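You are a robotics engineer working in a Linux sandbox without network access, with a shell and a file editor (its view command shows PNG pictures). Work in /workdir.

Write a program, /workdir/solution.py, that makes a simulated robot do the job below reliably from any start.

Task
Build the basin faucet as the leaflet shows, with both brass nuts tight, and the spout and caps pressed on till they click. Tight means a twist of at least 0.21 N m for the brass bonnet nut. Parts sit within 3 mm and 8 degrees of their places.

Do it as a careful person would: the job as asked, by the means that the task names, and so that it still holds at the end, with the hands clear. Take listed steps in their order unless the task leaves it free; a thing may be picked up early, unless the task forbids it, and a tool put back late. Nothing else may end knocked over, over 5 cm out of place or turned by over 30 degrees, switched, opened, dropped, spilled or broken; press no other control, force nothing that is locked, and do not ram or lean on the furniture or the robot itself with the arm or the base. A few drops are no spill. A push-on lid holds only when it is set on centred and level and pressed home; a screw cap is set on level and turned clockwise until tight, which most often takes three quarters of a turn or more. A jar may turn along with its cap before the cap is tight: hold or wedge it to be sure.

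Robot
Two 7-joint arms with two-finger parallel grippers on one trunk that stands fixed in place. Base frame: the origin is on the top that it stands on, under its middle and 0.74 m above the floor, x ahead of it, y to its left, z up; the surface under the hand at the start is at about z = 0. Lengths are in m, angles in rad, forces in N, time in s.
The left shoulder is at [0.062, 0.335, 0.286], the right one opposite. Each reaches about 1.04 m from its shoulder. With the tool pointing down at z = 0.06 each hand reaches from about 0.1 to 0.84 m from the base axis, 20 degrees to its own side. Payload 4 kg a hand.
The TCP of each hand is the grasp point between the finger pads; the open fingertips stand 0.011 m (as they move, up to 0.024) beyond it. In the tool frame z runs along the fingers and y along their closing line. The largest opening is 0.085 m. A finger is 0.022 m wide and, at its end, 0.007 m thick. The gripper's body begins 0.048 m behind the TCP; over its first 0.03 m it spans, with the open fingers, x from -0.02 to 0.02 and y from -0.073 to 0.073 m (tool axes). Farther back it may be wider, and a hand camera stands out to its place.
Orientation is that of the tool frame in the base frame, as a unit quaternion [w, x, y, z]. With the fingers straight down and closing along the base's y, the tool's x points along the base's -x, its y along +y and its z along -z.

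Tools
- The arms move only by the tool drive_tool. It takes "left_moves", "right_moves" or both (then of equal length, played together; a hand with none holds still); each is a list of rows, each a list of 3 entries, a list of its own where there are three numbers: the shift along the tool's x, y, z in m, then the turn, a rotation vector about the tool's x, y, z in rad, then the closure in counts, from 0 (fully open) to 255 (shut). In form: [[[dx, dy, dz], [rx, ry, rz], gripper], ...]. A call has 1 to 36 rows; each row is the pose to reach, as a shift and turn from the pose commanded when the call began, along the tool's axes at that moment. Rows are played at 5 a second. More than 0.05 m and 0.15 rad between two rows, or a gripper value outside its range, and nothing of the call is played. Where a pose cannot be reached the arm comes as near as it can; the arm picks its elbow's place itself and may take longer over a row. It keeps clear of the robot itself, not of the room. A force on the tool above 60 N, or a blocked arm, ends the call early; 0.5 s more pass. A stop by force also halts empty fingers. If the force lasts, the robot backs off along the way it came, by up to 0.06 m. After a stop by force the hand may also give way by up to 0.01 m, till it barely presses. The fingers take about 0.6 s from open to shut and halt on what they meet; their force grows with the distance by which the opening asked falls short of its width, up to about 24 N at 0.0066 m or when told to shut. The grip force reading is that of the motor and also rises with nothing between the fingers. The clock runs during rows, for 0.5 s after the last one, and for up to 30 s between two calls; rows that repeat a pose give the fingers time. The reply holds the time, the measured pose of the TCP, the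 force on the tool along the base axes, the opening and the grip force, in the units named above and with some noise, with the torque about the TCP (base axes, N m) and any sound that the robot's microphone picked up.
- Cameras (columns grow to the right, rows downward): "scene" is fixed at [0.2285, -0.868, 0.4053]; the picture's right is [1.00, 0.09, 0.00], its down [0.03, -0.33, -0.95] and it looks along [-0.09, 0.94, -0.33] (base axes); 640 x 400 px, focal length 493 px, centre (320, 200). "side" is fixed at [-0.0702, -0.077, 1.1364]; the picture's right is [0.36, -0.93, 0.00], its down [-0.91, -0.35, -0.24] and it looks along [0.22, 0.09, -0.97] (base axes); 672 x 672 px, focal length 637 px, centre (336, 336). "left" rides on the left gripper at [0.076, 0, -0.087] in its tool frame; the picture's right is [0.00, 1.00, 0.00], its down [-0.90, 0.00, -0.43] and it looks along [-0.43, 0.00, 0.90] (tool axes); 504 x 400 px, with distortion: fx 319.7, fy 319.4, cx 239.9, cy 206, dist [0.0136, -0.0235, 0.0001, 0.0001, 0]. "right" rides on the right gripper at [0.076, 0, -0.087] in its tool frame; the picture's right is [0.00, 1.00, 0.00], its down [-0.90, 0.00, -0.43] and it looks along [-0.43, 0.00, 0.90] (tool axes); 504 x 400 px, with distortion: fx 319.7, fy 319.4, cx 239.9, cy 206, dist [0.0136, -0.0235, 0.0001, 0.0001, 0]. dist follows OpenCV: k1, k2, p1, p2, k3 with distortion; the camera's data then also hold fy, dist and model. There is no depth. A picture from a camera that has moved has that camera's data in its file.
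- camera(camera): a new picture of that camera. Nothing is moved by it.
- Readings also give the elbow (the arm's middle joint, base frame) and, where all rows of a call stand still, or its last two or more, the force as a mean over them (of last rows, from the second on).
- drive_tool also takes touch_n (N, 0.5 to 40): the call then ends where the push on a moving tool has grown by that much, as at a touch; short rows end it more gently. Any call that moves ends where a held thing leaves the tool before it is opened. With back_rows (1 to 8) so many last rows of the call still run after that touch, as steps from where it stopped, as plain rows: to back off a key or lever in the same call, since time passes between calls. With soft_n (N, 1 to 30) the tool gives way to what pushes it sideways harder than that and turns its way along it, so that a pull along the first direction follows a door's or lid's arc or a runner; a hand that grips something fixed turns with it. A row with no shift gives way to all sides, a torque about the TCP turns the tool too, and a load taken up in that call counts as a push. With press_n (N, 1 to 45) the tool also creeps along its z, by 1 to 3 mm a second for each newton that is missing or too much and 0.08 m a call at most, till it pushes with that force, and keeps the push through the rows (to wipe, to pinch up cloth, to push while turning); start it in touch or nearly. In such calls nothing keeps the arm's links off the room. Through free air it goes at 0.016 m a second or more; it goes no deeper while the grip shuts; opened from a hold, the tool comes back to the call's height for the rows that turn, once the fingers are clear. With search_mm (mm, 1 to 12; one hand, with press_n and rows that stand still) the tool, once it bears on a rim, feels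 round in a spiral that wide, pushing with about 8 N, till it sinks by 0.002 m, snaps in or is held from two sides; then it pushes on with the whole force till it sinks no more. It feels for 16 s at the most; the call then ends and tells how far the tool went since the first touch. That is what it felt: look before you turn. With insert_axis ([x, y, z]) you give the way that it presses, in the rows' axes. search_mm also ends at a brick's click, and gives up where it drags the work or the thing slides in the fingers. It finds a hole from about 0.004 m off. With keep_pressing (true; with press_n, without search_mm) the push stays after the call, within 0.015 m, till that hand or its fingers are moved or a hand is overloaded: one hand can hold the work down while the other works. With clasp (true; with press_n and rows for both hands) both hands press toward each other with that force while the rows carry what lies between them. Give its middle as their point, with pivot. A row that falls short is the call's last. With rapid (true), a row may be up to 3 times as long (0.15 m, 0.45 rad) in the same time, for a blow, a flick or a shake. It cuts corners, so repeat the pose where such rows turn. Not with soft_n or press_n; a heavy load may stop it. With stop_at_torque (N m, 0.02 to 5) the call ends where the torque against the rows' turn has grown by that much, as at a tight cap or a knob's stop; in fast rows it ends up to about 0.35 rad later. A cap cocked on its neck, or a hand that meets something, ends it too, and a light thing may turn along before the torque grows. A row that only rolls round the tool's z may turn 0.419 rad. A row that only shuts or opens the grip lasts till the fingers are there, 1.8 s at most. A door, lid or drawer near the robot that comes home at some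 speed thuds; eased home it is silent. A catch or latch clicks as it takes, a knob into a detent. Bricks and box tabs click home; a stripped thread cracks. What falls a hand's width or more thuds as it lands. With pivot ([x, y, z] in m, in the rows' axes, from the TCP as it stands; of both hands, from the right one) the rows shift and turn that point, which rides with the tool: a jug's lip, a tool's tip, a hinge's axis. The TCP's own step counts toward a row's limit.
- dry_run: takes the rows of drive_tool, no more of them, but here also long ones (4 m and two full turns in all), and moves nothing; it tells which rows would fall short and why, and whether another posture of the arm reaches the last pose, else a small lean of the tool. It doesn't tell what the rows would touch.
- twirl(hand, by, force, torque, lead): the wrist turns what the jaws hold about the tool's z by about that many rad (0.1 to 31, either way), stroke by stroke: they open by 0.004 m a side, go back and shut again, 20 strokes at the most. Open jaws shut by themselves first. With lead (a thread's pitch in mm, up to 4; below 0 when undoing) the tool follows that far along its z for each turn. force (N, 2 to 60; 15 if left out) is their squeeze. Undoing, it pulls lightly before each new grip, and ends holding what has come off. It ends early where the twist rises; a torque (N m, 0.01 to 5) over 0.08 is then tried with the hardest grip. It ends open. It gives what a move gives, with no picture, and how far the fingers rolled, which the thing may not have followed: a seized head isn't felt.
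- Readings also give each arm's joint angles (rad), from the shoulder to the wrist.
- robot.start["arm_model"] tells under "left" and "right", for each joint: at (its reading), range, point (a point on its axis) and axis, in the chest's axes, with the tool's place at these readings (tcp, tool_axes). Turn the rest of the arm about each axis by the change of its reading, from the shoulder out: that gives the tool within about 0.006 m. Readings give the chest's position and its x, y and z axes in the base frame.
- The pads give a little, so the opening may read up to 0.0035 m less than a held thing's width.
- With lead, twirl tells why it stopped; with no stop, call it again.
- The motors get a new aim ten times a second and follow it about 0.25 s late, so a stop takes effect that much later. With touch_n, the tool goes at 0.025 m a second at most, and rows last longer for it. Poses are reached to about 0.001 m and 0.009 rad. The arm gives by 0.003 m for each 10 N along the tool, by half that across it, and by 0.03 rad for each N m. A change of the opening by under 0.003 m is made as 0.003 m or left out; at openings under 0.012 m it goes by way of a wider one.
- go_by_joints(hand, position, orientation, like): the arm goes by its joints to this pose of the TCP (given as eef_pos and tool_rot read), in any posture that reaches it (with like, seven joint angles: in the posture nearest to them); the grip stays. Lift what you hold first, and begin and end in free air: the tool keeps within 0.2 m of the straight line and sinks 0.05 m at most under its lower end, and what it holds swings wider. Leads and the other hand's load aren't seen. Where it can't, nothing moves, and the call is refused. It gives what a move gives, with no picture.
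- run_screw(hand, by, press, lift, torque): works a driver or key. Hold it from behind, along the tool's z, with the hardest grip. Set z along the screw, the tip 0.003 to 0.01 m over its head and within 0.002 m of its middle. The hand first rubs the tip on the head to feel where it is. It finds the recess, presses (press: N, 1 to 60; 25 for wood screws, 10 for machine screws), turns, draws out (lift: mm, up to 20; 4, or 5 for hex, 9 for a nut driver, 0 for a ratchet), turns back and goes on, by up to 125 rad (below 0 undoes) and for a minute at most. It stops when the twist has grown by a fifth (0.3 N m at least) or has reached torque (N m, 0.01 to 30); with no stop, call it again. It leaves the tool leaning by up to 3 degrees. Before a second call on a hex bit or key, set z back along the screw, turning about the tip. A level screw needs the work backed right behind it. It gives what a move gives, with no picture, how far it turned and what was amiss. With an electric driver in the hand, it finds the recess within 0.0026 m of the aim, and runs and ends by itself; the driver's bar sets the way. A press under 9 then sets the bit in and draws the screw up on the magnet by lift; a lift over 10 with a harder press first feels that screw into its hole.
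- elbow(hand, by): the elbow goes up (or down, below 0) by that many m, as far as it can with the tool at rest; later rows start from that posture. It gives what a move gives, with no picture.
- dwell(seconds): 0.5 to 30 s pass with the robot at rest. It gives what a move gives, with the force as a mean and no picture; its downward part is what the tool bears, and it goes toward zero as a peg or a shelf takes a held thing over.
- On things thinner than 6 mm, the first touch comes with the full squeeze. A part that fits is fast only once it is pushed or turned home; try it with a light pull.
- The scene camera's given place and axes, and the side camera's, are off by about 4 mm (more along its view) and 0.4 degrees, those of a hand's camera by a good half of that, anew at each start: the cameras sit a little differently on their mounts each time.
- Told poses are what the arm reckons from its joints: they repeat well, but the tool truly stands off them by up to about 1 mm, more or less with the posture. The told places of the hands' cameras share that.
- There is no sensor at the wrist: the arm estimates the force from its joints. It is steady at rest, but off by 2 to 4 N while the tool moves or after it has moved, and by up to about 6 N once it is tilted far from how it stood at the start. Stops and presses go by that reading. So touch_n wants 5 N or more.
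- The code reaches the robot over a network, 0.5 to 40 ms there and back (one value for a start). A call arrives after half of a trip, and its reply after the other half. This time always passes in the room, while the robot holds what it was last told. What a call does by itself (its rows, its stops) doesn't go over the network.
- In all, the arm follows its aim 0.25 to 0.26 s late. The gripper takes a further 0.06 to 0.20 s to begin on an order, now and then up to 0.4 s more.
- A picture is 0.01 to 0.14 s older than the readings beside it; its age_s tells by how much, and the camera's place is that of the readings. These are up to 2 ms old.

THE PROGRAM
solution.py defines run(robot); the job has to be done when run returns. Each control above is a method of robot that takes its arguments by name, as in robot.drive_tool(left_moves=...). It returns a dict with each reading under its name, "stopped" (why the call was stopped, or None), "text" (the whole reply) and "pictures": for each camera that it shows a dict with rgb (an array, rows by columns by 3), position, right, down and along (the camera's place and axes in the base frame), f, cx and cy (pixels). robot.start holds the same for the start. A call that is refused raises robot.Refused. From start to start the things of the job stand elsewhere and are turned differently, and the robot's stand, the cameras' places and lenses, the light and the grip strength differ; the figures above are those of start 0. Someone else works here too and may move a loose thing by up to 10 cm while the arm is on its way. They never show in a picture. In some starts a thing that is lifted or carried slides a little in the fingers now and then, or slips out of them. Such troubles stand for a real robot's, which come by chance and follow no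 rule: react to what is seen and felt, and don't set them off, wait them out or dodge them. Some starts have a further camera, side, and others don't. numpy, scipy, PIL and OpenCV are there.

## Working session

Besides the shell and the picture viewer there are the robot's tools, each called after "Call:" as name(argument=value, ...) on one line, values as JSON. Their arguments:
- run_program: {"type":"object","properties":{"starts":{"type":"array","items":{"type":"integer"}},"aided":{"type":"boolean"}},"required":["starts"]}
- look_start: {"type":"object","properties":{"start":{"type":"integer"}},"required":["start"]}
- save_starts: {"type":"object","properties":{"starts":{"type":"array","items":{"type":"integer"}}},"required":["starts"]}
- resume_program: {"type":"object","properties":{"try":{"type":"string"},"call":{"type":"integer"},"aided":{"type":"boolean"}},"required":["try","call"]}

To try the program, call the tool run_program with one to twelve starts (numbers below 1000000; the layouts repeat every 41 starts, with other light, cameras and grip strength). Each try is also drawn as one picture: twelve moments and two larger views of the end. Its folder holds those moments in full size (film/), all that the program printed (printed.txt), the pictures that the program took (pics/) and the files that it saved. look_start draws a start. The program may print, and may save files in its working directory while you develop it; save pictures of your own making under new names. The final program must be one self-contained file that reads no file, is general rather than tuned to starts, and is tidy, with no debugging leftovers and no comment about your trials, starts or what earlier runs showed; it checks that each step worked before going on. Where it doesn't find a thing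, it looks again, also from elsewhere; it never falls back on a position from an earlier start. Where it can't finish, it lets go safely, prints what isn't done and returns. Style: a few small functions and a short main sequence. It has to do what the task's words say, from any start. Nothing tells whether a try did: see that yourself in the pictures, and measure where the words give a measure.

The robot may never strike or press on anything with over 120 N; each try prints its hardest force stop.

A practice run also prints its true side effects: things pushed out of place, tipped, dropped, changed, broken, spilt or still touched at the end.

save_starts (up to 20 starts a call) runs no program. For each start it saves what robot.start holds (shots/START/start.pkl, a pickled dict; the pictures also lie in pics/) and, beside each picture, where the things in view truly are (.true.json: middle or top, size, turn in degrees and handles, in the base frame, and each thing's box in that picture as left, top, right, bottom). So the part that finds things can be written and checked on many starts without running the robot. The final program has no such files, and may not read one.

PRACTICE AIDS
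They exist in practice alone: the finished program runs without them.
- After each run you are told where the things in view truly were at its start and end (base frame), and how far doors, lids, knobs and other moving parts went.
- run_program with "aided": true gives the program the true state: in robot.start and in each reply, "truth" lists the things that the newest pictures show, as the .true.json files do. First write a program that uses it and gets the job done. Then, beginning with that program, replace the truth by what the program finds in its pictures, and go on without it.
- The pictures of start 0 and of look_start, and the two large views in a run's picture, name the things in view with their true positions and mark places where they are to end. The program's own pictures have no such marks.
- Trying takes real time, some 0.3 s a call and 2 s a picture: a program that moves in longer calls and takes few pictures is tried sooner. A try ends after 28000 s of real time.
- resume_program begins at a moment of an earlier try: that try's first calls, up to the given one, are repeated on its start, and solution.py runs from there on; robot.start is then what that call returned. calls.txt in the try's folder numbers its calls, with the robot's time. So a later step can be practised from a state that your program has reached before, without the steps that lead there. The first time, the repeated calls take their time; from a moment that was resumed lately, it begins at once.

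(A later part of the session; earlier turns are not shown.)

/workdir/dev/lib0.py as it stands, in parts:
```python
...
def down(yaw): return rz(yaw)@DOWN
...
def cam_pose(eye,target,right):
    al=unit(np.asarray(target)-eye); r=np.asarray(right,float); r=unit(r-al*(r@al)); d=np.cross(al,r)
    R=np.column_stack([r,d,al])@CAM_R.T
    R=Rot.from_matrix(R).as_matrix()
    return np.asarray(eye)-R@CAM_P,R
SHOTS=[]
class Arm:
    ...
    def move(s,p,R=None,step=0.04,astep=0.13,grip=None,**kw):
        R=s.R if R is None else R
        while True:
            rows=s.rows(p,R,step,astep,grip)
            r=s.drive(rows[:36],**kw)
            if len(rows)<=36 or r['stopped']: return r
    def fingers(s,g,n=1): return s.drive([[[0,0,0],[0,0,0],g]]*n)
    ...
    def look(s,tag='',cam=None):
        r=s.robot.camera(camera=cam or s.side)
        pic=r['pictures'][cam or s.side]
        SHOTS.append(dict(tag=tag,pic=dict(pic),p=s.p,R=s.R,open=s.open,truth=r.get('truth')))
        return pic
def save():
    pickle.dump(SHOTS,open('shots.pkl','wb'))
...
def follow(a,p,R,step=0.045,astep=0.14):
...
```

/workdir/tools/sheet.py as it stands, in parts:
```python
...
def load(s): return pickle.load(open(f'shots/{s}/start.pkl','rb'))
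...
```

View /workdir/out/a.png

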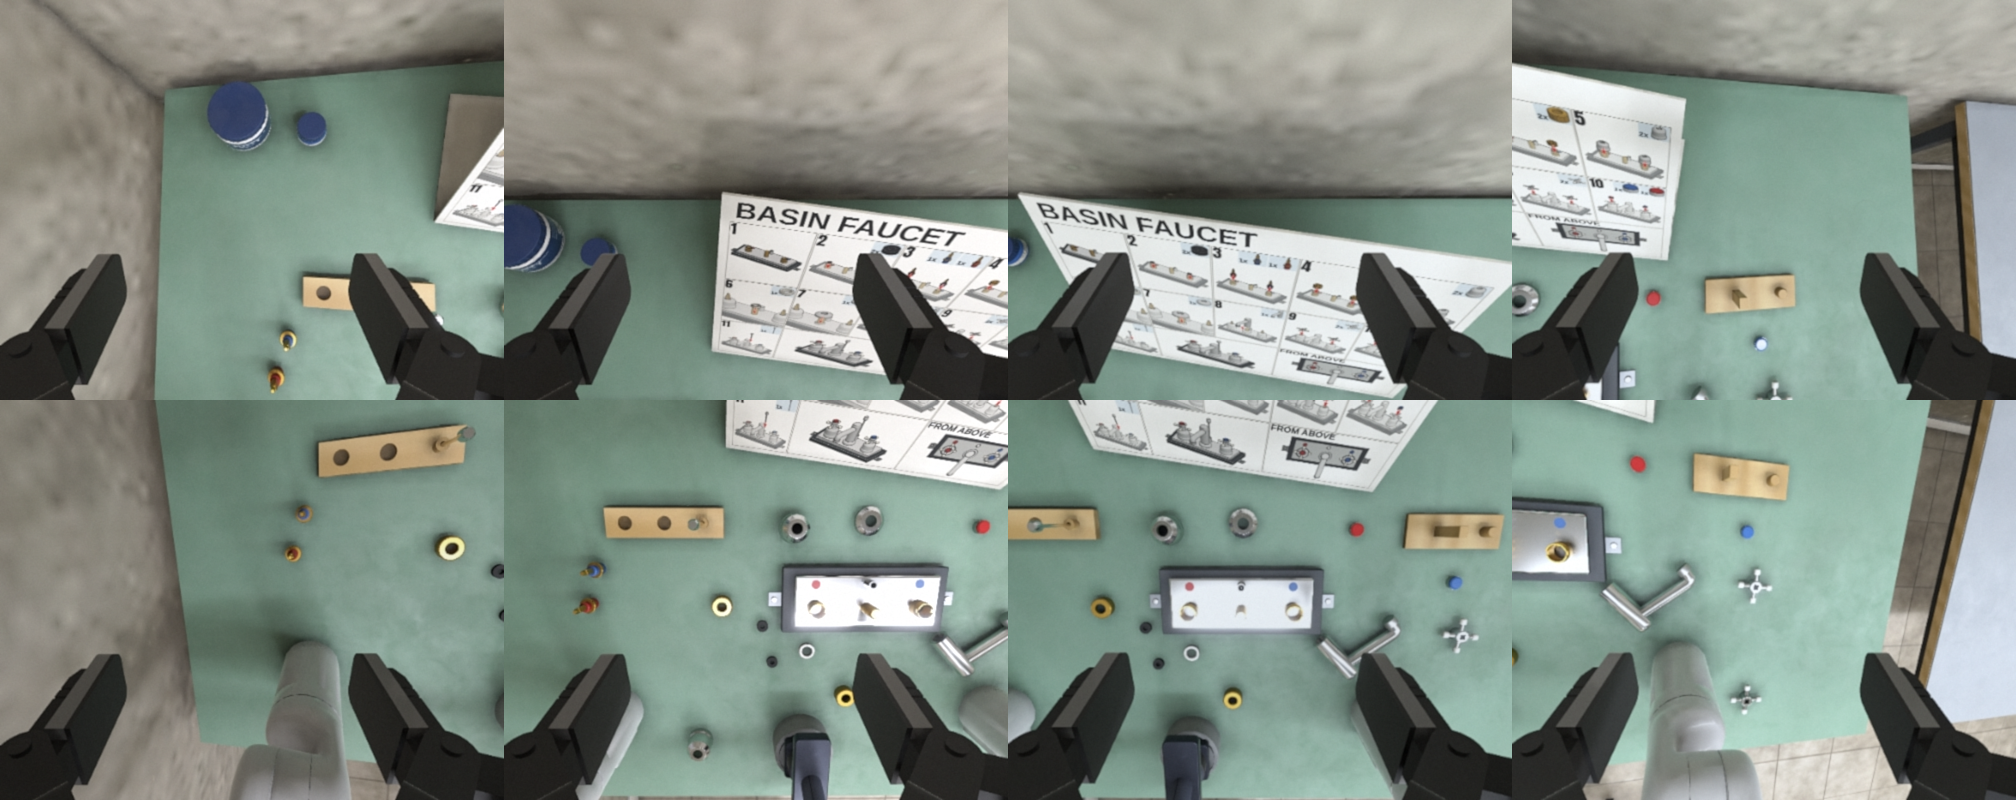

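```bash
cd /workdir; mkdir -p src; cat > src/a_geometry.py <<'E'
"""Builds the basin faucet as its leaflet shows.

The hand cameras find the faucet body and its parts by matching solid models to edges and
colours. Each part is looked at before the grasp, in the fingers, and in its place.
"""
import itertools
from dataclasses import dataclass, field

import cv2
import numpy as np
from scipy.spatial.transform import Rotation

MM = 0.001
X, Y, Z = np.eye(3)


class Trouble(Exception):
    """A step did not work."""


# ---------------------------------------------------------------- poses (4 x 4 matrices)

def pose(place=(0, 0, 0), turn=(0, 0, 0)):
    T = np.eye(4)
    T[:3, :3] = cv2.Rodrigues(np.asarray(turn, float))[0]
    T[:3, 3] = place
    return T


def pose_of_axes(place, *axes):
    T = pose(place)
    T[:3, :3] = Rotation.from_matrix(np.column_stack(axes)).as_matrix()
    return T


def inverse(T):
    return np.linalg.inv(T)


def carry(T, points):
    return points @ T[:3, :3].T + T[:3, 3]


def shifted(T, by):
    return pose(by) @ T


def nudged(T, change):
    """T shifted by change[:3] and turned about its own origin by change[3:], in outer axes."""
    return pose(T[:3, 3] + change[:3], change[3:]) @ shifted(T, -T[:3, 3])


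def turn_of(T):
    return Rotation.from_matrix(T[:3, :3]).as_rotvec()


def unit(v):
    return v / np.maximum(np.linalg.norm(v, axis=-1, keepdims=True), 1e-12)


def bearing(v):
    return np.arctan2(v[1], v[0])


def angle_between(a, b):
    return np.arccos(np.clip(unit(a) @ unit(b), -1, 1))


def wrapped(angle, period=2 * np.pi):
    return (angle + period / 2) % period - period / 2


def apart(a, b):
    """Level distance between two poses."""
    return np.linalg.norm(a[:2, 3] - b[:2, 3])


# ---------------------------------------------------------------- solid models (given in mm)

def line_points(a, b, step):
    n = int(np.clip(np.linalg.norm(b - a) / step, 1, 40))
    return a + (b - a) * ((np.arange(n) + 0.5) / n)[:, None], np.tile(unit(b - a), (n, 1))


def ring_points(radius, height, step):
    a = np.linspace(0, 2 * np.pi, int(np.clip(2 * np.pi * radius / step, 8, 64)), endpoint=False)
    return (np.column_stack([radius * np.cos(a), radius * np.sin(a), np.full_like(a, height)]),
            np.column_stack([-np.sin(a), np.cos(a), 0 * a]))


class Turned:
    """A solid of revolution with (radius, height) corners, from its foot up."""

    def __init__(self, paint, corners, bore=0.0, place=(0, 0, 0), turn=(0, 0, 0)):
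        self.paint, self.bore = paint, bore * MM
        self.corners = np.array(corners) * MM
        self.frame = pose(np.array(place) * MM, turn)

    def holds(self, p, slack):
        r, (radii, heights) = np.hypot(p[..., 0], p[..., 1]), self.corners.T
        return ((p[..., 2] > heights[0] - slack) & (p[..., 2] < heights[-1] + slack)
                & (r < np.interp(p[..., 2], heights, radii) + slack) & (r > self.bore - slack * (self.bore > 0)))

    def edges(self, eye, step):
        lines = [ring_points(r, z, step) for r, z in self.corners]
        if self.bore:
            lines += [ring_points(self.bore, z, step) for z in self.corners[[0, -1], 1]]
        for (r0, z0), (r1, z1) in zip(self.corners, self.corners[1:]):
            grazing = (r0 + (eye[2] - z0) * (r1 - r0) / (z1 - z0)) / (np.hypot(*eye[:2]) + 1e-9)
            if abs(grazing) < 1 and z1 - z0 > step:
                for a in bearing(eye) + np.array([-1, 1]) * np.arccos(grazing):
                    out = np.array([np.cos(a), np.sin(a), 0])
                    lines.append(line_points(r0 * out + z0 * Z, r1 * out + z1 * Z, step))
        return lines

    def skin(self, step):
        path = np.vstack([[self.bore, self.corners[0, 1]], self.corners, [self.bore, self.corners[-1, 1]]])
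        spots = np.vstack([line_points(a, b, step)[0] for a, b in zip(path, path[1:])])
        return np.vstack([ring_points(r, z, step)[0] for r, z in spots])


class Block:
    """A box of the given length and width, between two heights."""

    def __init__(self, paint, length, width, foot, top, place=(0, 0)):
        self.paint = paint
        self.half = np.array([length, width, top - foot]) * MM / 2
        self.frame = pose(np.array([*place, (foot + top) / 2]) * MM)
        self.vertices = np.array(list(itertools.product((-1, 1), repeat=3))) * self.half

    def holds(self, p, slack):
        return (np.abs(p) < self.half + slack).all(axis=-1)

    def edges(self, eye, step):
        return [line_points(a, b, step) for a, b in itertools.combinations(self.vertices, 2) if (a != b).sum() == 1]

    def skin(self, step):
        grids = [line_points(np.array([-h]), np.array([h]), step)[0][:, 0] for h in self.half]
        faces = [[[-h, h] if i == k else grids[i] for i in range(3)] for k, h in enumerate(self.half)]
        return np.array([p for face in faces for p in itertools.product(*face)])


def inside(shape, points, slack=0.0):
    return np.any([s.holds(carry(inverse(s.frame), points), slack) for s in shape], axis=0)


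def in_sight(shape, points, eye):
    along = np.geomspace(0.7 * MM, 0.12, 26)[:, None, None]
    return ~inside(shape, points + along * unit(eye - points), -0.15 * MM).any(axis=0)


def outline(shape, eye, step, screens=()):
    """Points on the edges of a shape that show from eye, and the edges' directions there."""
    points, ways = [], []
    for s in shape:
        for p, w in s.edges(carry(inverse(s.frame), eye), step):
            points.append(carry(s.frame, p))
            ways.append(w @ s.frame[:3, :3].T)
    points, ways = np.vstack(points), np.vstack(ways)
    seen = in_sight([*shape, *screens], points, eye)
    return points[seen], ways[seen]


def surface(shape, step):
    """Points all over a shape, and their paints."""
    skins = [carry(s.frame, s.skin(step)) for s in shape]
    return np.vstack(skins), np.repeat([s.paint for s in shape], [len(p) for p in skins])
E
cat > dev/measure.py <<'E'
import sys,pickle; sys.path[:0]=['/workdir/src','/workdir/tools']
from a_geometry import *
from scipy.optimize import least_squares
from scipy.ndimage import map_coordinates
class V:
    def __init__(s,sh):
        p=s.pic=sh['pic']; s.told=pose_of_axes(p['position'],p['right'],p['down'],p['along']); s.tool=pose_of_axes(sh['p'],*sh['R'].T); s.open=sh['open']; s.tag=sh['tag']
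        s.im=cv2.GaussianBlur(p['rgb'].astype(np.float32),(0,0),0.6)
    def proj(s,C,P):
        c=carry(C,P); xy=c[:,:2]/c[:,2:]; r2=(xy**2).sum(1,keepdims=True); k=s.pic['dist']
        return xy*(1+k[0]*r2+k[1]*r2*r2)*[s.pic['f'],s.pic['fy']]+[s.pic['cx'],s.pic['cy']]
def find_edges(v,uv,n,reach):
    t=np.arange(-reach-1,reach+1.01,0.25); xy=(uv[:,None]+t[None,:,None]*n[:,None]).astype(np.float32)
    pr=np.stack([map_coordinates(v.im[...,c],[xy[...,1],xy[...,0]],order=3,mode='nearest') for c in range(3)],-1)
    g=np.linalg.norm(pr[:,4:]-pr[:,:-4],axis=-1); t=t[2:-2]
    pk=(g[:,1:-1]>=g[:,:-2])&(g[:,1:-1]>=g[:,2:]); sc=np.where(pk,np.sqrt(g[:,1:-1])*np.exp(-0.5*(t[1:-1]/reach)**2*2),0)
    i=sc.argmax(1)+1; k=np.arange(len(i)); a,b,c=g[k,i-1],g[k,i],g[k,i+1]
    off=t[i]+0.25*0.5*(a-c)/np.minimum(a-2*b+c,-1e-6)
    return off,np.where(sc.max(1)>0,b*b/(b*b+100),0)
E
cat > dev/m1.py <<'E'
from measure import *
S=pickle.load(open('/workdir/runs/006_start0/shots.pkl','rb'))[6:]
vs=[V(s) for s in S]
print(np.round(inverse(vs[0].tool)@vs[0].told,4)); print(np.round(inverse(vs[3].tool)@vs[3].told,4))
D=dict(bl=260,bw=106,bz=14,bx=0,pl=225,pw=80,pz=24,px=0,vy=80,vr=12.7,vb=10.3,vz=52,sr=8,sz=65,tx=-33,tr=5.5,tb=3.2,tz=48,dx=-36,dy=80,dr=7.5)
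def shape(d):
    return [Block('dark',d['bw'],d['bl'],0,d['bz'],(d['bx'],0)),Block('chrome',d['pw'],d['pl'],d['bz'],d['pz'],(d['px'],0))]+[Turned('brass',[(d['vr'],d['pz']),(d['vr'],d['vz'])],d['vb'],(0,s*d['vy'],0)) for s in(-1,1)]+[Turned('brass',[(d['sr'],d['pz']),(d['sr'],d['sz'])]),Turned('chrome',[(d['tr'],d['pz']),(d['tr'],d['tz'])],d['tb'],(d['tx'],0,0))]+[Turned('red',[(d['dr'],d['pz']),(d['dr'],d['pz']+.2)],0,(d['dx'],s*d['dy'],0)) for s in(-1,1)]
D['bx']=D['px']=-8
T=pose([0.3045,0.1555,0],[0,0,np.pi])
ims=[]
for v in vs[:4]:
    C=inverse(v.told)@T; P,W=outline(shape(D),inverse(C)[:3,3],0.002); uv=v.proj(C,P)
    im=cv2.resize(v.pic['rgb'][:,:,::-1],None,fx=2,fy=2,interpolation=cv2.INTER_CUBIC)
    for u in uv: cv2.circle(im,tuple(int(x) for x in u*2+.5),1,(0,255,255) if 0 else (255,0,255),-1)
    ims.append(im[200:640])
cv2.imwrite('/workdir/out/a.png',np.vstack(ims[2:4]))
E
cd dev; python3 m1.py
```

```text
[[ 3.000e-04 -9.020e-01 -4.317e-01  7.610e-02]
 [ 1.000e+00 -2.000e-04  1.000e-03  7.000e-04]
 [-1.000e-03 -4.317e-01  9.020e-01 -8.850e-02]
 [ 0.000e+00  0.000e+00  0.000e+00  1.000e+00]]
[[ 0.000e+00 -9.026e-01 -4.304e-01  7.490e-02]
 [ 1.000e+00 -5.000e-04  1.000e-03  1.000e-03]
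 [-1.200e-03 -4.304e-01  9.026e-01 -8.850e-02]
 [ 0.000e+00  0.000e+00  0.000e+00  1.000e+00]]
```

View /workdir/out/a.png

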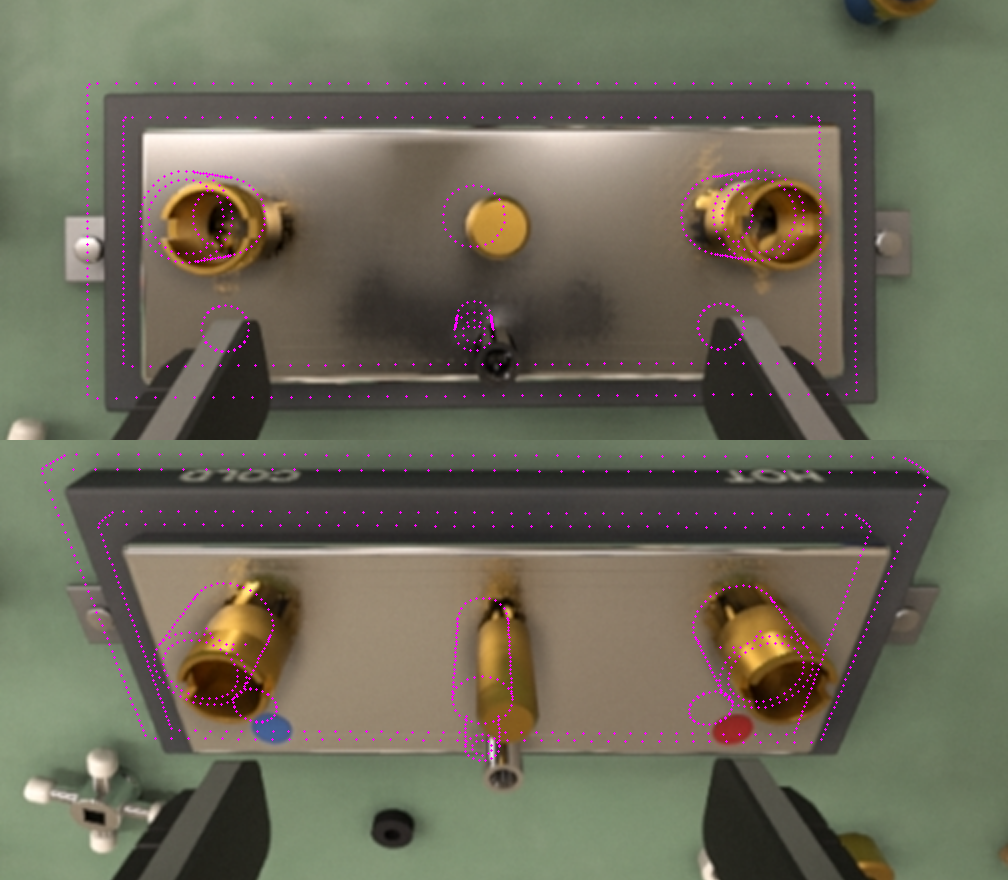

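```bash
cd /workdir; cat >> dev/measure.py <<'E'
def raw(shape,eye,step):
    P=[];W=[]
    for s in shape:
        for p,w in s.edges(carry(inverse(s.frame),eye),step): P.append(carry(s.frame,p)); W.append(w@s.frame[:3,:3].T)
    return np.vstack(P),np.vstack(W)
def tipz(w): return 0.011+0.0135*np.sqrt(max(0,1-((w+0.0)/0.0852)**2))**1.0
def finger_mask(v,grow=0.002):
    m=np.ones(v.im.shape[:2],np.uint8); C=inverse(v.told)@v.tool; w=v.open*500; t=tipz(v.open)*1000
    for s in(-1,1):
        for b in (Block('',22,7,t-38,t,(0,s*(w+3.5))),Block('',22,7,t-38,t-6,(0,s*(w+10))),Block('',30,30,t-75,t-36,(0,s*(w+16)))):
            P=carry(b.frame,b.vertices+np.sign(b.vertices)*grow); cv2.fillConvexPoly(m,cv2.convexHull(v.proj(C,P).astype(np.int32)),0)
    return m
def gn(items,D,sig,reaches=(8,5,3,2,1.5,1.5,1.5),step=0.0015,verbose=True):
    """items: list of (view, f(D)->(shape, camera_from_model), mask)"""
    keys=list(sig); D=dict(D); D0=dict(D)
    for reach in reaches:
        A=[];b=[];n_ok=0
        for v,f,mask in items:
            sh,C=f(D); eye=inverse(C)[:3,3]; P,W=raw(sh,eye,step); uv=v.proj(C,P)
            ok=in_sight(sh,P,eye)&(uv[:,0]>4)&(uv[:,0]<499)&(uv[:,1]>4)&(uv[:,1]<395)&(carry(C,P)[:,2]>0.02)
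            if mask is not None: ok[ok]=mask[uv[ok,1].astype(int),uv[ok,0].astype(int)]>0
            if not ok.any(): continue
            t=unit(v.proj(C,P+W*1e-4)-uv)[ok]; n=np.c_[-t[:,1],t[:,0]]
            off,w=find_edges(v,uv[ok],n,reach); w=np.sqrt(w/(1+(off/(0.3*reach))**2)**2)
            J=np.zeros((ok.sum(),len(keys)))
            for i,k in enumerate(keys):
                d=dict(D); d[k]+=1e-5*sig[k]; sh2,C2=f(d); P2,_=raw(sh2,inverse(C2)[:3,3],step) if k[0]!='_' else (P,0)
                if len(P2)==len(P): J[:,i]=((v.proj(C2,P2)-uv)[ok]*n).sum(1)/1e-5
            A.append(J*w[:,None]); b.append(off*w)
        A=np.vstack(A)/0.5; b=np.concatenate(b)/0.5; x=np.array([(D[k]-D0[k])/sig[k] for k in keys])
        H=np.linalg.inv(A.T@A+np.eye(len(keys))); dx=H@(A.T@b-x)
        for k,d in zip(keys,dx): D[k]+=d*sig[k]
    if verbose: print('rms',np.sqrt((b**2).mean())*.5,' '.join('%s=%.2f(%.2f)'%(k,D[k],np.sqrt(H[i,i])*sig[k]) for i,k in enumerate(keys)))
    return D
def six(D,p): return pose(np.array([D.get(p+k,0) for k in'xyz'])*MM,np.radians([D.get(p+k,0) for k in'abc']))
def draw(v,sh,C,k=2,step=0.002,box=None):
    P,W=outline(sh,inverse(C)[:3,3],step); uv=v.proj(C,P)
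    im=cv2.resize(v.pic['rgb'][:,:,::-1],None,fx=k,fy=k,interpolation=cv2.INTER_CUBIC)
    for u in (uv+.5)*k-.5:
        if 0<=u[0]<im.shape[1]-1 and 0<=u[1]<im.shape[0]-1: im[int(u[1]+.5),int(u[0]+.5)]=(255,0,255); im[int(u[1]+.5)-1,int(u[0]+.5)]=(255,0,255)
    if box:
        c=np.clip((uv.mean(0)*k).astype(int),box//2,np.array(im.shape[1::-1])-box//2); im=im[c[1]-box//2:c[1]+box//2,c[0]-box//2:c[0]+box//2]
    return im
E
cat > dev/m1.py <<'E'
from measure import *
S=pickle.load(open('/workdir/runs/006_start0/shots.pkl','rb'))[6:]
vs=[V(s) for s in S]
D=dict(bl=260.2,bw=106.2,bz=14.2,bx=-8,pl=225.1,pw=80.3,pz=25.1,px=-8,vy=80,vr=12.7,vb=10.3,vz=52,sr=8.1,sz=65,tx=-35,tr=5.5,tb=3.2,tz=54,dx=-36,dy=80,dr=7.5)
sig={k:2 for k in D}
def shape(d):
    return [Block('dark',d['bw'],d['bl'],0,d['bz'],(d['bx'],0)),Block('chrome',d['pw'],d['pl'],d['bz'],d['pz'],(d['px'],0))]+[Turned('brass',[(d['vr'],d['pz']),(d['vr'],d['vz'])],d['vb'],(0,s*d['vy'],0)) for s in(-1,1)]+[Turned('brass',[(d['sr'],d['pz']),(d['sr'],d['sz'])]),Turned('chrome',[(d['tr'],d['pz']),(d['tr'],d['tz'])],d['tb'],(d['tx'],0,0))]+[Turned('red',[(d['dr'],d['pz']),(d['dr'],d['pz']+.2)],0,(d['dx'],s*d['dy'],0)) for s in(-1,1)]
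T=pose([0.3075,0.162,0],[0,0,np.pi])
ex={'_b'+k:5 for k in'xyc'}|{'_c'+k:1.5 for k in'xyz'}|{'_c'+k:.25 for k in'abc'}|{'_v%d'%i+k:.3 for k in'xyz' for i in range(6)}
D|={k:0 for k in ex}
items=[(v,(lambda d,v=v,i=i:(shape(d),inverse(six(d,'_v%d'%i)@v.told@six(d,'_c'))@T@six(d,'_b'))),finger_mask(v)) for i,v in enumerate(vs)]
D=gn(items,D,{k:v for k,v in ex.items() if k[1]!='v'},(12,8,6,4))
D=gn(items,D,sig|ex,(6,5,4,3,2,2,1.5,1.5))
cv2.imwrite('/workdir/out/a.png',np.vstack([draw(v,*f(D))[200:640] for v,f,_ in items[2:4]]))
E
cd dev; time python3 m1.py
```

```text
rms 0.4184592624738841 _bx=2.83(0.09) _by=-3.17(1.37) _bc=-0.04(0.01) _cx=3.16(1.38) _cy=-0.45(0.14) _cz=-0.33(0.04) _ca=0.90(0.03) _cb=0.01(0.02) _cc=0.16(0.01)
rms 0.14342027987868836 bl=260.56(0.45) bw=105.70(0.20) bz=16.37(0.15) bx=-8.63(0.06) pl=222.76(0.39) pw=80.45(0.15) pz=29.20(0.17) px=-8.73(0.05) vy=79.91(0.14) vr=12.47(0.03) vb=10.72(0.04) vz=54.47(0.19) sr=8.34(0.03) sz=67.02(0.26) tx=-35.15(0.13) tr=4.31(0.05) tb=4.11(0.08) tz=56.10(0.25) dx=-36.96(0.09) dy=80.19(0.14) dr=7.15(0.03) _bx=1.33(0.42) _by=-3.29(1.44) _bc=0.03(0.05) _cx=3.16(1.43) _cy=-0.13(0.45) _cz=-1.46(0.44) _ca=0.35(0.05) _cb=0.08(0.02) _cc=0.19(0.05) _v0x=-0.10(0.16) _v1x=-0.20(0.16) _v2x=-0.15(0.14) _v3x=0.01(0.14) _v4x=0.33(0.15) _v5x=0.11(0.16) _v0y=0.17(0.19) _v1y=-0.27(0.18) _v2y=0.23(0.13) _v3y=-0.20(0.13) _v4y=0.09(0.18) _v5y=-0.02(0.18) _v0z=0.00(0.19) _v1z=0.00(0.18) _v2z=0.13(0.18) _v3z=-0.01(0.18) _v4z=-0.13(0.19) _v5z=0.03(0.18)
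real	0m7.379s
user	0m7.461s
sys	0m0.084s
```

View /workdir/out/a.png

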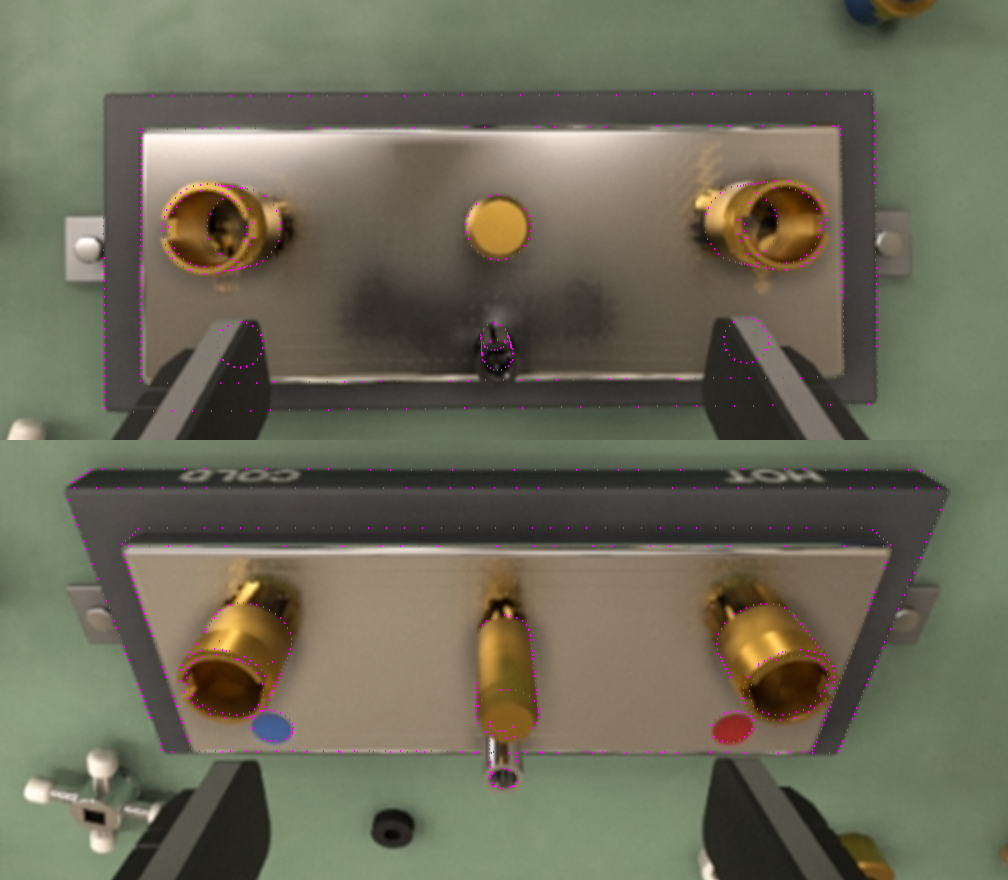

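```bash
cd /workdir; sed -i 's/^    print(a.side,.rows.,n.*$/    a.move(p,R)/' dev/lib0.py; cat > dev/e4.py <<'E'
def orbit(a,tg,az,tilt,dist,tag):
    tg=np.array(tg); u=np.array([np.cos(az),np.sin(az),0]); eye=tg+dist*(u*np.sin(tilt)+[0,0,np.cos(tilt)])
    p,R=cam_pose(eye,tg,[u[1],-u[0],0]); follow(a,p,R); a.move(p,R); a.look(tag)
def run(robot):
    L=Arm(robot,'left'); Rr=Arm(robot,'right')
    follow(Rr,[0.3,-0.4,0.45],down(np.pi)); follow(L,[0.33,0.33,0.42],down(np.pi))
    F=np.array([0.3062,0.1653,0.04])
    for az in (1.2,0,-1.2,-2.3): 
        orbit(L,F,az,0.45,0.22,'body')
    for az,dy in ((-2.3,0.08),(-1.2,0.0),(0.3,-0.08),(1.5,0.0)):
        orbit(L,F+[0.01,dy,0.01],az,0.6,0.165,'body')
    follow(L,[0.35,0.25,0.25],down(np.pi))
    for g in (0,60,120,180,220,255):
        L.fingers(g); L.fingers(g); L.look('fingersL'); print(g,L.open)
    L.fingers(0)
    for az in (0.5,2.2): orbit(L,[0.448,0.27,0.005],az,0.5,0.16,'bushing')
    for az in (2.2,0.3): orbit(L,[0.428,0.434,0.07],az,0.7,0.2,'rod')
    follow(L,[0.3,0.4,0.45],down(np.pi))
    for az in (-1.8,-0.6,0.6,1.8): orbit(Rr,F,az,0.45,0.22,'bodyR')
    for az,t in ((1.8,0.7),(0.6,0.2),(-0.3,0.8),(-1.5,0.7),(-2.5,0.5)): orbit(Rr,[0.24,-0.067,0.015],az,t,0.19,'spout')
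    follow(Rr,[0.4,-0.2,0.22],down(np.pi))
    for g in (0,60,120,180,220,255):
        Rr.fingers(g); Rr.fingers(g); Rr.look('fingersR'); print(g,Rr.open)
    Rr.fingers(0)
    c=np.array([0.4,-0.2,0.33]); p,R=cam_pose(c+[0,0.42,0],c,[1,0,0]); follow(L,p,R); L.move(p,R); L.look('gripper'); SHOTS[-1]['other']=(Rr.p,Rr.R)
    follow(Rr,[0.4,-0.2,0.22],down(-np.pi/2)); L.look('gripper'); SHOTS[-1]['other']=(Rr.p,Rr.R)
    save()
E
cat dev/lib0.py dev/e4.py > solution.py
```

```text
(no output)
```

Call:
run_program(starts=[0])

```text
start 0: the program ran to its end; ended at 154 s after 143 calls; force stops 0; side effects: none; picture: runs/010_start0/film.png
truly, at the start (base frame, m): rubber seat middle [0.425, 0.113, 0.004], turned 84.0 degrees; red valve cartridge middle [0.184, 0.407, 0.031], turned 60.0 degrees; chrome valve cover middle [0.355, 0.449, 0.021], turned -152.0 degrees; cross handle middle [0.095, -0.208, 0.01], turned -167.0 degrees; rubber seat middle [0.151, 0.163, 0.004], turned 133.0 degrees; blue valve cartridge middle [0.224, 0.298, 0.031], turned -27.0 degrees; chrome valve cover middle [0.203, 0.541, 0.021], turned -9.0 degrees; cross handle middle [0.4, -0.007, 0.01], turned -18.0 degrees; nylon bushing middle [0.448, 0.27, 0.005], turned 56.0 degrees; chrome spout collar middle [0.157, 0.091, 0.007], turned -30.0 degrees; drain lift rod middle [0.428, 0.434, 0.062], turned -98.0 degrees; brass bonnet nut middle [0.449, 0.325, 0.009], turned -169.0 degrees; red index cap middle [0.313, -0.198, 0.007], turned 128.0 degrees; brass bonnet nut middle [0.576, 0.501, 0.009], turned -167.0 degrees; blue index cap middle [0.292, -0.328, 0.007], turned 85.0 degrees; chrome spout middle [0.24, -0.067, 0.013], turned -179.0 degrees
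truly, at the end (base frame, m): rubber seat middle [0.425, 0.113, 0.004], turned 84.0 degrees; red valve cartridge middle [0.184, 0.407, 0.031], turned 60.0 degrees; chrome valve cover middle [0.355, 0.449, 0.021], turned -152.0 degrees; cross handle middle [0.095, -0.208, 0.01], turned -167.0 degrees; rubber seat middle [0.151, 0.163, 0.004], turned 133.0 degrees; blue valve cartridge middle [0.224, 0.298, 0.031], turned -27.0 degrees; chrome valve cover middle [0.203, 0.541, 0.021], turned -9.0 degrees; cross handle middle [0.4, -0.007, 0.01], turned -18.0 degrees; nylon bushing middle [0.448, 0.27, 0.005], turned 56.0 degrees; chrome spout collar middle [0.157, 0.091, 0.007], turned -30.0 degrees; drain lift rod middle [0.428, 0.434, 0.062], turned -98.0 degrees; brass bonnet nut middle [0.449, 0.325, 0.009], turned -169.0 degrees; red index cap middle [0.313, -0.198, 0.007], turned 128.0 degrees; brass bonnet nut middle [0.576, 0.501, 0.009], turned -167.0 degrees; blue index cap middle [0.292, -0.328, 0.007], turned 85.0 degrees; chrome spout middle [0.24, -0.067, 0.013], turned -179.0 degrees
0 0.0852
60 0.0652
120 0.0452
180 0.0252
220 0.0112
255 0.0
0 0.0852
60 0.0652
120 0.0452
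180 0.0252
220 0.0112
255 0.0
```

```bash
cd /workdir; python3 - <<'E'
import pickle,numpy as np,cv2
S=pickle.load(open('/workdir/runs/010_start0/shots.pkl','rb'))
print([(i,s['tag']) for i,s in enumerate(S)])
im=lambda i:S[i]['pic']['rgb'][:,:,::-1]
sp=[i for i,s in enumerate(S) if s['tag']=='spout']
cv2.imwrite('out/a.png',np.vstack([np.hstack([im(sp[0]),im(sp[1]),im(sp[2])]),np.hstack([im(sp[3]),im(-2),im(-1)]),np.hstack([im(5),im(7),im(16)])]))
E
```

```text
[(0, 'body'), (1, 'body'), (2, 'body'), (3, 'body'), (4, 'body'), (5, 'body'), (6, 'body'), (7, 'body'), (8, 'fingersL'), (9, 'fingersL'), (10, 'fingersL'), (11, 'fingersL'), (12, 'fingersL'), (13, 'fingersL'), (14, 'bushing'), (15, 'bushing'), (16, 'rod'), (17, 'rod'), (18, 'bodyR'), (19, 'bodyR'), (20, 'bodyR'), (21, 'bodyR'), (22, 'spout'), (23, 'spout'), (24, 'spout'), (25, 'spout'), (26, 'spout'), (27, 'fingersR'), (28, 'fingersR'), (29, 'fingersR'), (30, 'fingersR'), (31, 'fingersR'), (32, 'fingersR'), (33, 'gripper'), (34, 'gripper')]
```

View /workdir/out/a.png

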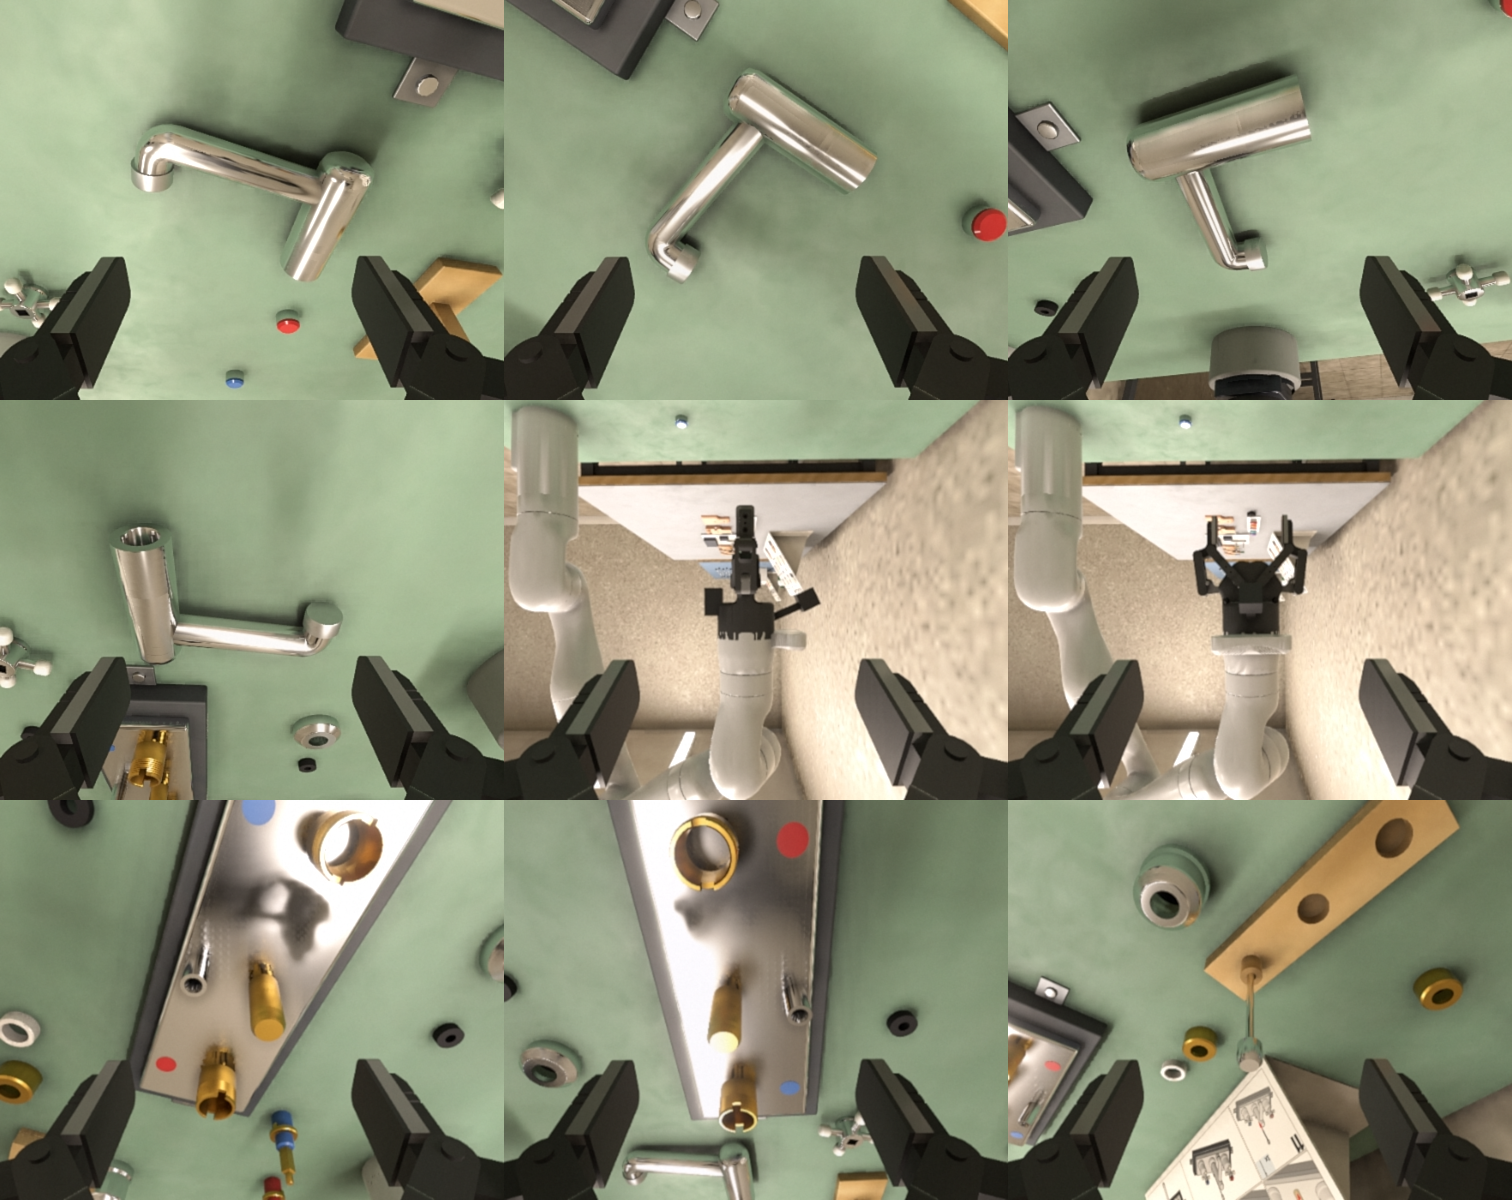

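```bash
cd /workdir/dev; cat >> measure.py <<'E'
def mount(start,side):
    q=start[side+'_tool_rot']; T=pose(start[side+'_eef_pos'],Rotation.from_quat([*q[1:],q[0]]).as_rotvec()); p=start['pictures'][side]
    return inverse(T)@pose_of_axes(p['position'],p['right'],p['down'],p['along'])
def load(run,sides,start=0):
    st=pickle.load(open(f'/workdir/shots/{start}/start.pkl','rb')); out=[]
    for sh in pickle.load(open(f'/workdir/runs/{run}/shots.pkl','rb')):
        v=V(sh); v.side=sides(len(out),sh); v.tool=v.told@inverse(mount(st,v.side)); v.sh=sh; out.append(v)
    return out
E
cat > m2.py <<'E'
from measure import *
for s in (0,1,2,41):
    st=pickle.load(open(f'/workdir/shots/{s}/start.pkl','rb'))
    for side in('left','right'): M=mount(st,side); print(s,side,np.round(M[:3,3]*1e3,1),np.round(np.degrees(turn_of(M)),2))
vs=load('010_start0',lambda i,s:'left' if i<18 or i>32 else 'right')
D=dict(bl=260.2,bw=106.2,bz=16.2,bx=-8.5,pl=223.1,pw=80.3,pz=29.1,px=-8.5,vy=80,vr=12.6,vb=10.6,vz=54.5,sr=8.3,sz=67,tx=-38,tr=5.6,tb=3.3,tz=52,dx=-37,dy=80,dr=7.1)
sig={k:2 for k in D}
def shape(d):
    return [Block('dark',d['bw'],d['bl'],0,d['bz'],(d['bx'],0)),Block('chrome',d['pw'],d['pl'],d['bz'],d['pz'],(d['px'],0))]+[Turned('brass',[(d['vr'],d['pz']),(d['vr'],d['vz'])],d['vb'],(0,s*d['vy'],0)) for s in(-1,1)]+[Turned('brass',[(d['sr'],d['pz']),(d['sr'],d['sz'])]),Turned('chrome',[(d['tr'],d['pz']),(d['tr'],d['tz'])],d['tb'],(d['tx'],0,0))]+[Turned('red',[(d['dr'],d['pz']),(d['dr'],d['pz']+.2)],0,(d['dx'],s*d['dy'],0)) for s in(-1,1)]
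T=pose([0.3062,0.1653,0],[0,0,np.pi])
B=[v for v in vs if v.tag.startswith('body')]
ex={'_b'+k:5 for k in'xyc'}|{'_'+c+k:2 for k in'xyz' for c in 'lr'}|{'_'+c+k:.3 for k in'abc' for c in 'lr'}
pv={'_v%d'%i+k:.4 for k in'xyz' for i in range(len(B))}|{'_v%d'%i+k:.05 for k in'abc' for i in range(len(B))}
D|={k:0 for k in ex|pv}
items=[(v,(lambda d,v=v,i=i:(shape(d),inverse(nudged(v.told,np.r_[[d['_v%d'%i+k]*MM for k in 'xyz'],np.radians([d['_v%d'%i+k] for k in 'abc'])])@six(d,'_'+v.side[0]))@T@six(d,'_b'))),finger_mask(v)) for i,v in enumerate(B)]
D=gn(items,D,ex,(12,8,6,4,3),step=0.003)
D=gn(items,D,sig|ex|pv,(4,3,2,2,1.5,1.5),step=0.002)
pickle.dump(D,open('/workdir/out/D0.pkl','wb'))
cv2.imwrite('/workdir/out/a.png',np.hstack([draw(v,*f(D),k=3)[y:y+750,x:x+750] for (v,f,_),x,y in zip([items[5],items[7]],(450,400),(0,0))]))
E
time python3 m2.py
```

```text
0 left [ 75.3   0.6 -88.6] [-20.06 -19.91  88.4 ]
0 right [ 75.7   0.5 -87.1] [-20.11 -19.95  88.33]
1 left [ 75.1  -1.  -89. ] [-20.03 -19.99  88.45]
1 right [ 75.1  -0.3 -87.5] [-20.05 -19.94  88.4 ]
2 left [ 76.5  -1.  -88.7] [-20.   -20.06  88.46]
2 right [ 75.4  -0.5 -86.8] [-19.98 -20.05  88.5 ]
41 left [ 76.    1.  -89.1] [-19.81 -19.94  88.25]
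41 right [ 76.3   0.6 -87. ] [-19.87 -19.97  88.31]
rms 0.3107206836436989 _bx=0.18(0.01) _by=2.47(0.02) _bc=0.03(0.02) _lx=-0.70(0.06) _rx=0.44(0.17) _ly=-1.97(0.07) _ry=2.82(0.15) _lz=0.16(0.04) _rz=0.10(0.07) _la=-0.27(0.02) _ra=0.67(0.04) _lb=0.09(0.02) _rb=-0.13(0.04) _lc=0.18(0.02) _rc=0.08(0.03)
rms 0.1362507985904767 bl=258.99(0.68) bw=106.53(0.29) bz=16.89(0.61) bx=-8.11(0.04) pl=222.12(0.57) pw=80.13(0.21) pz=28.80(0.57) px=-8.89(0.04) vy=80.07(0.21) vr=12.45(0.04) vb=10.70(0.04) vz=54.64(0.57) sr=8.34(0.03) sz=66.10(0.57) tx=-38.31(0.11) tr=5.49(0.03) tb=3.69(0.06) tz=51.37(0.57) dx=-36.92(0.11) dy=80.28(0.21) dr=6.90(0.03) _bx=0.37(0.13) _by=2.92(0.13) _bc=0.04(0.14) _lx=-1.00(0.27) _rx=0.71(0.33) _ly=-1.86(0.33) _ry=1.83(0.37) _lz=-0.05(0.64) _rz=0.72(0.71) _la=-0.15(0.04) _ra=0.43(0.05) _lb=0.15(0.08) _rb=-0.24(0.07) _lc=0.19(0.12) _rc=0.03(0.13) _v0x=0.00(0.24) _v1x=0.07(0.23) _v2x=0.30(0.23) _v3x=-0.10(0.24) _v4x=-0.10(0.27) _v5x=-0.04(0.21) _v6x=0.01(0.25) _v7x=-0.08(0.23) _v8x=-0.12(0.27) _v9x=-0.21(0.25) _v10x=0.03(0.25) _v11x=0.24(0.27) _v0y=-0.27(0.24) _v1y=0.27(0.23) _v2y=0.02(0.22) _v3y=-0.12(0.24) _v4y=0.08(0.28) _v5y=-0.33(0.21) _v6y=-0.22(0.26) _v7y=-0.32(0.23) _v8y=0.22(0.27) _v9y=-0.02(0.26) _v10y=0.67(0.25) _v11y=0.03(0.27) _v0z=-0.13(0.21) _v1z=-0.11(0.19) _v2z=0.24(0.19) _v3z=0.06(0.18) _v4z=-0.18(0.18) _v5z=0.35(0.20) _v6z=-0.64(0.21) _v7z=0.43(0.19) _v8z=-0.21(0.24) _v9z=0.11(0.23) _v10z=0.34(0.23) _v11z=-0.28(0.24) _v0a=0.02(0.04) _v1a=0.03(0.04) _v2a=0.07(0.04) _v3a=0.05(0.04) _v4a=0.04(0.04) _v5a=-0.03(0.04) _v6a=-0.00(0.04) _v7a=0.00(0.04) _v8a=0.02(0.04) _v9a=0.05(0.04) _v10a=0.03(0.04) _v11a=0.05(0.04) _v0b=-0.00(0.04) _v1b=-0.02(0.04) _v2b=0.02(0.04) _v3b=0.03(0.04) _v4b=0.05(0.04) _v5b=-0.04(0.04) _v6b=-0.02(0.04) _v7b=0.05(0.04)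 _v8b=-0.02(0.04) _v9b=0.00(0.04) _v10b=0.01(0.04) _v11b=-0.07(0.04) _v0c=0.03(0.03) _v1c=0.02(0.03) _v2c=-0.01(0.03) _v3c=0.02(0.03) _v4c=0.04(0.04) _v5c=-0.12(0.03) _v6c=-0.00(0.04) _v7c=0.02(0.03) _v8c=-0.06(0.03) _v9c=0.02(0.03) _v10c=-0.00(0.03) _v11c=0.04(0.03)
real	0m15.516s
user	0m15.770s
sys	0m0.339s
```

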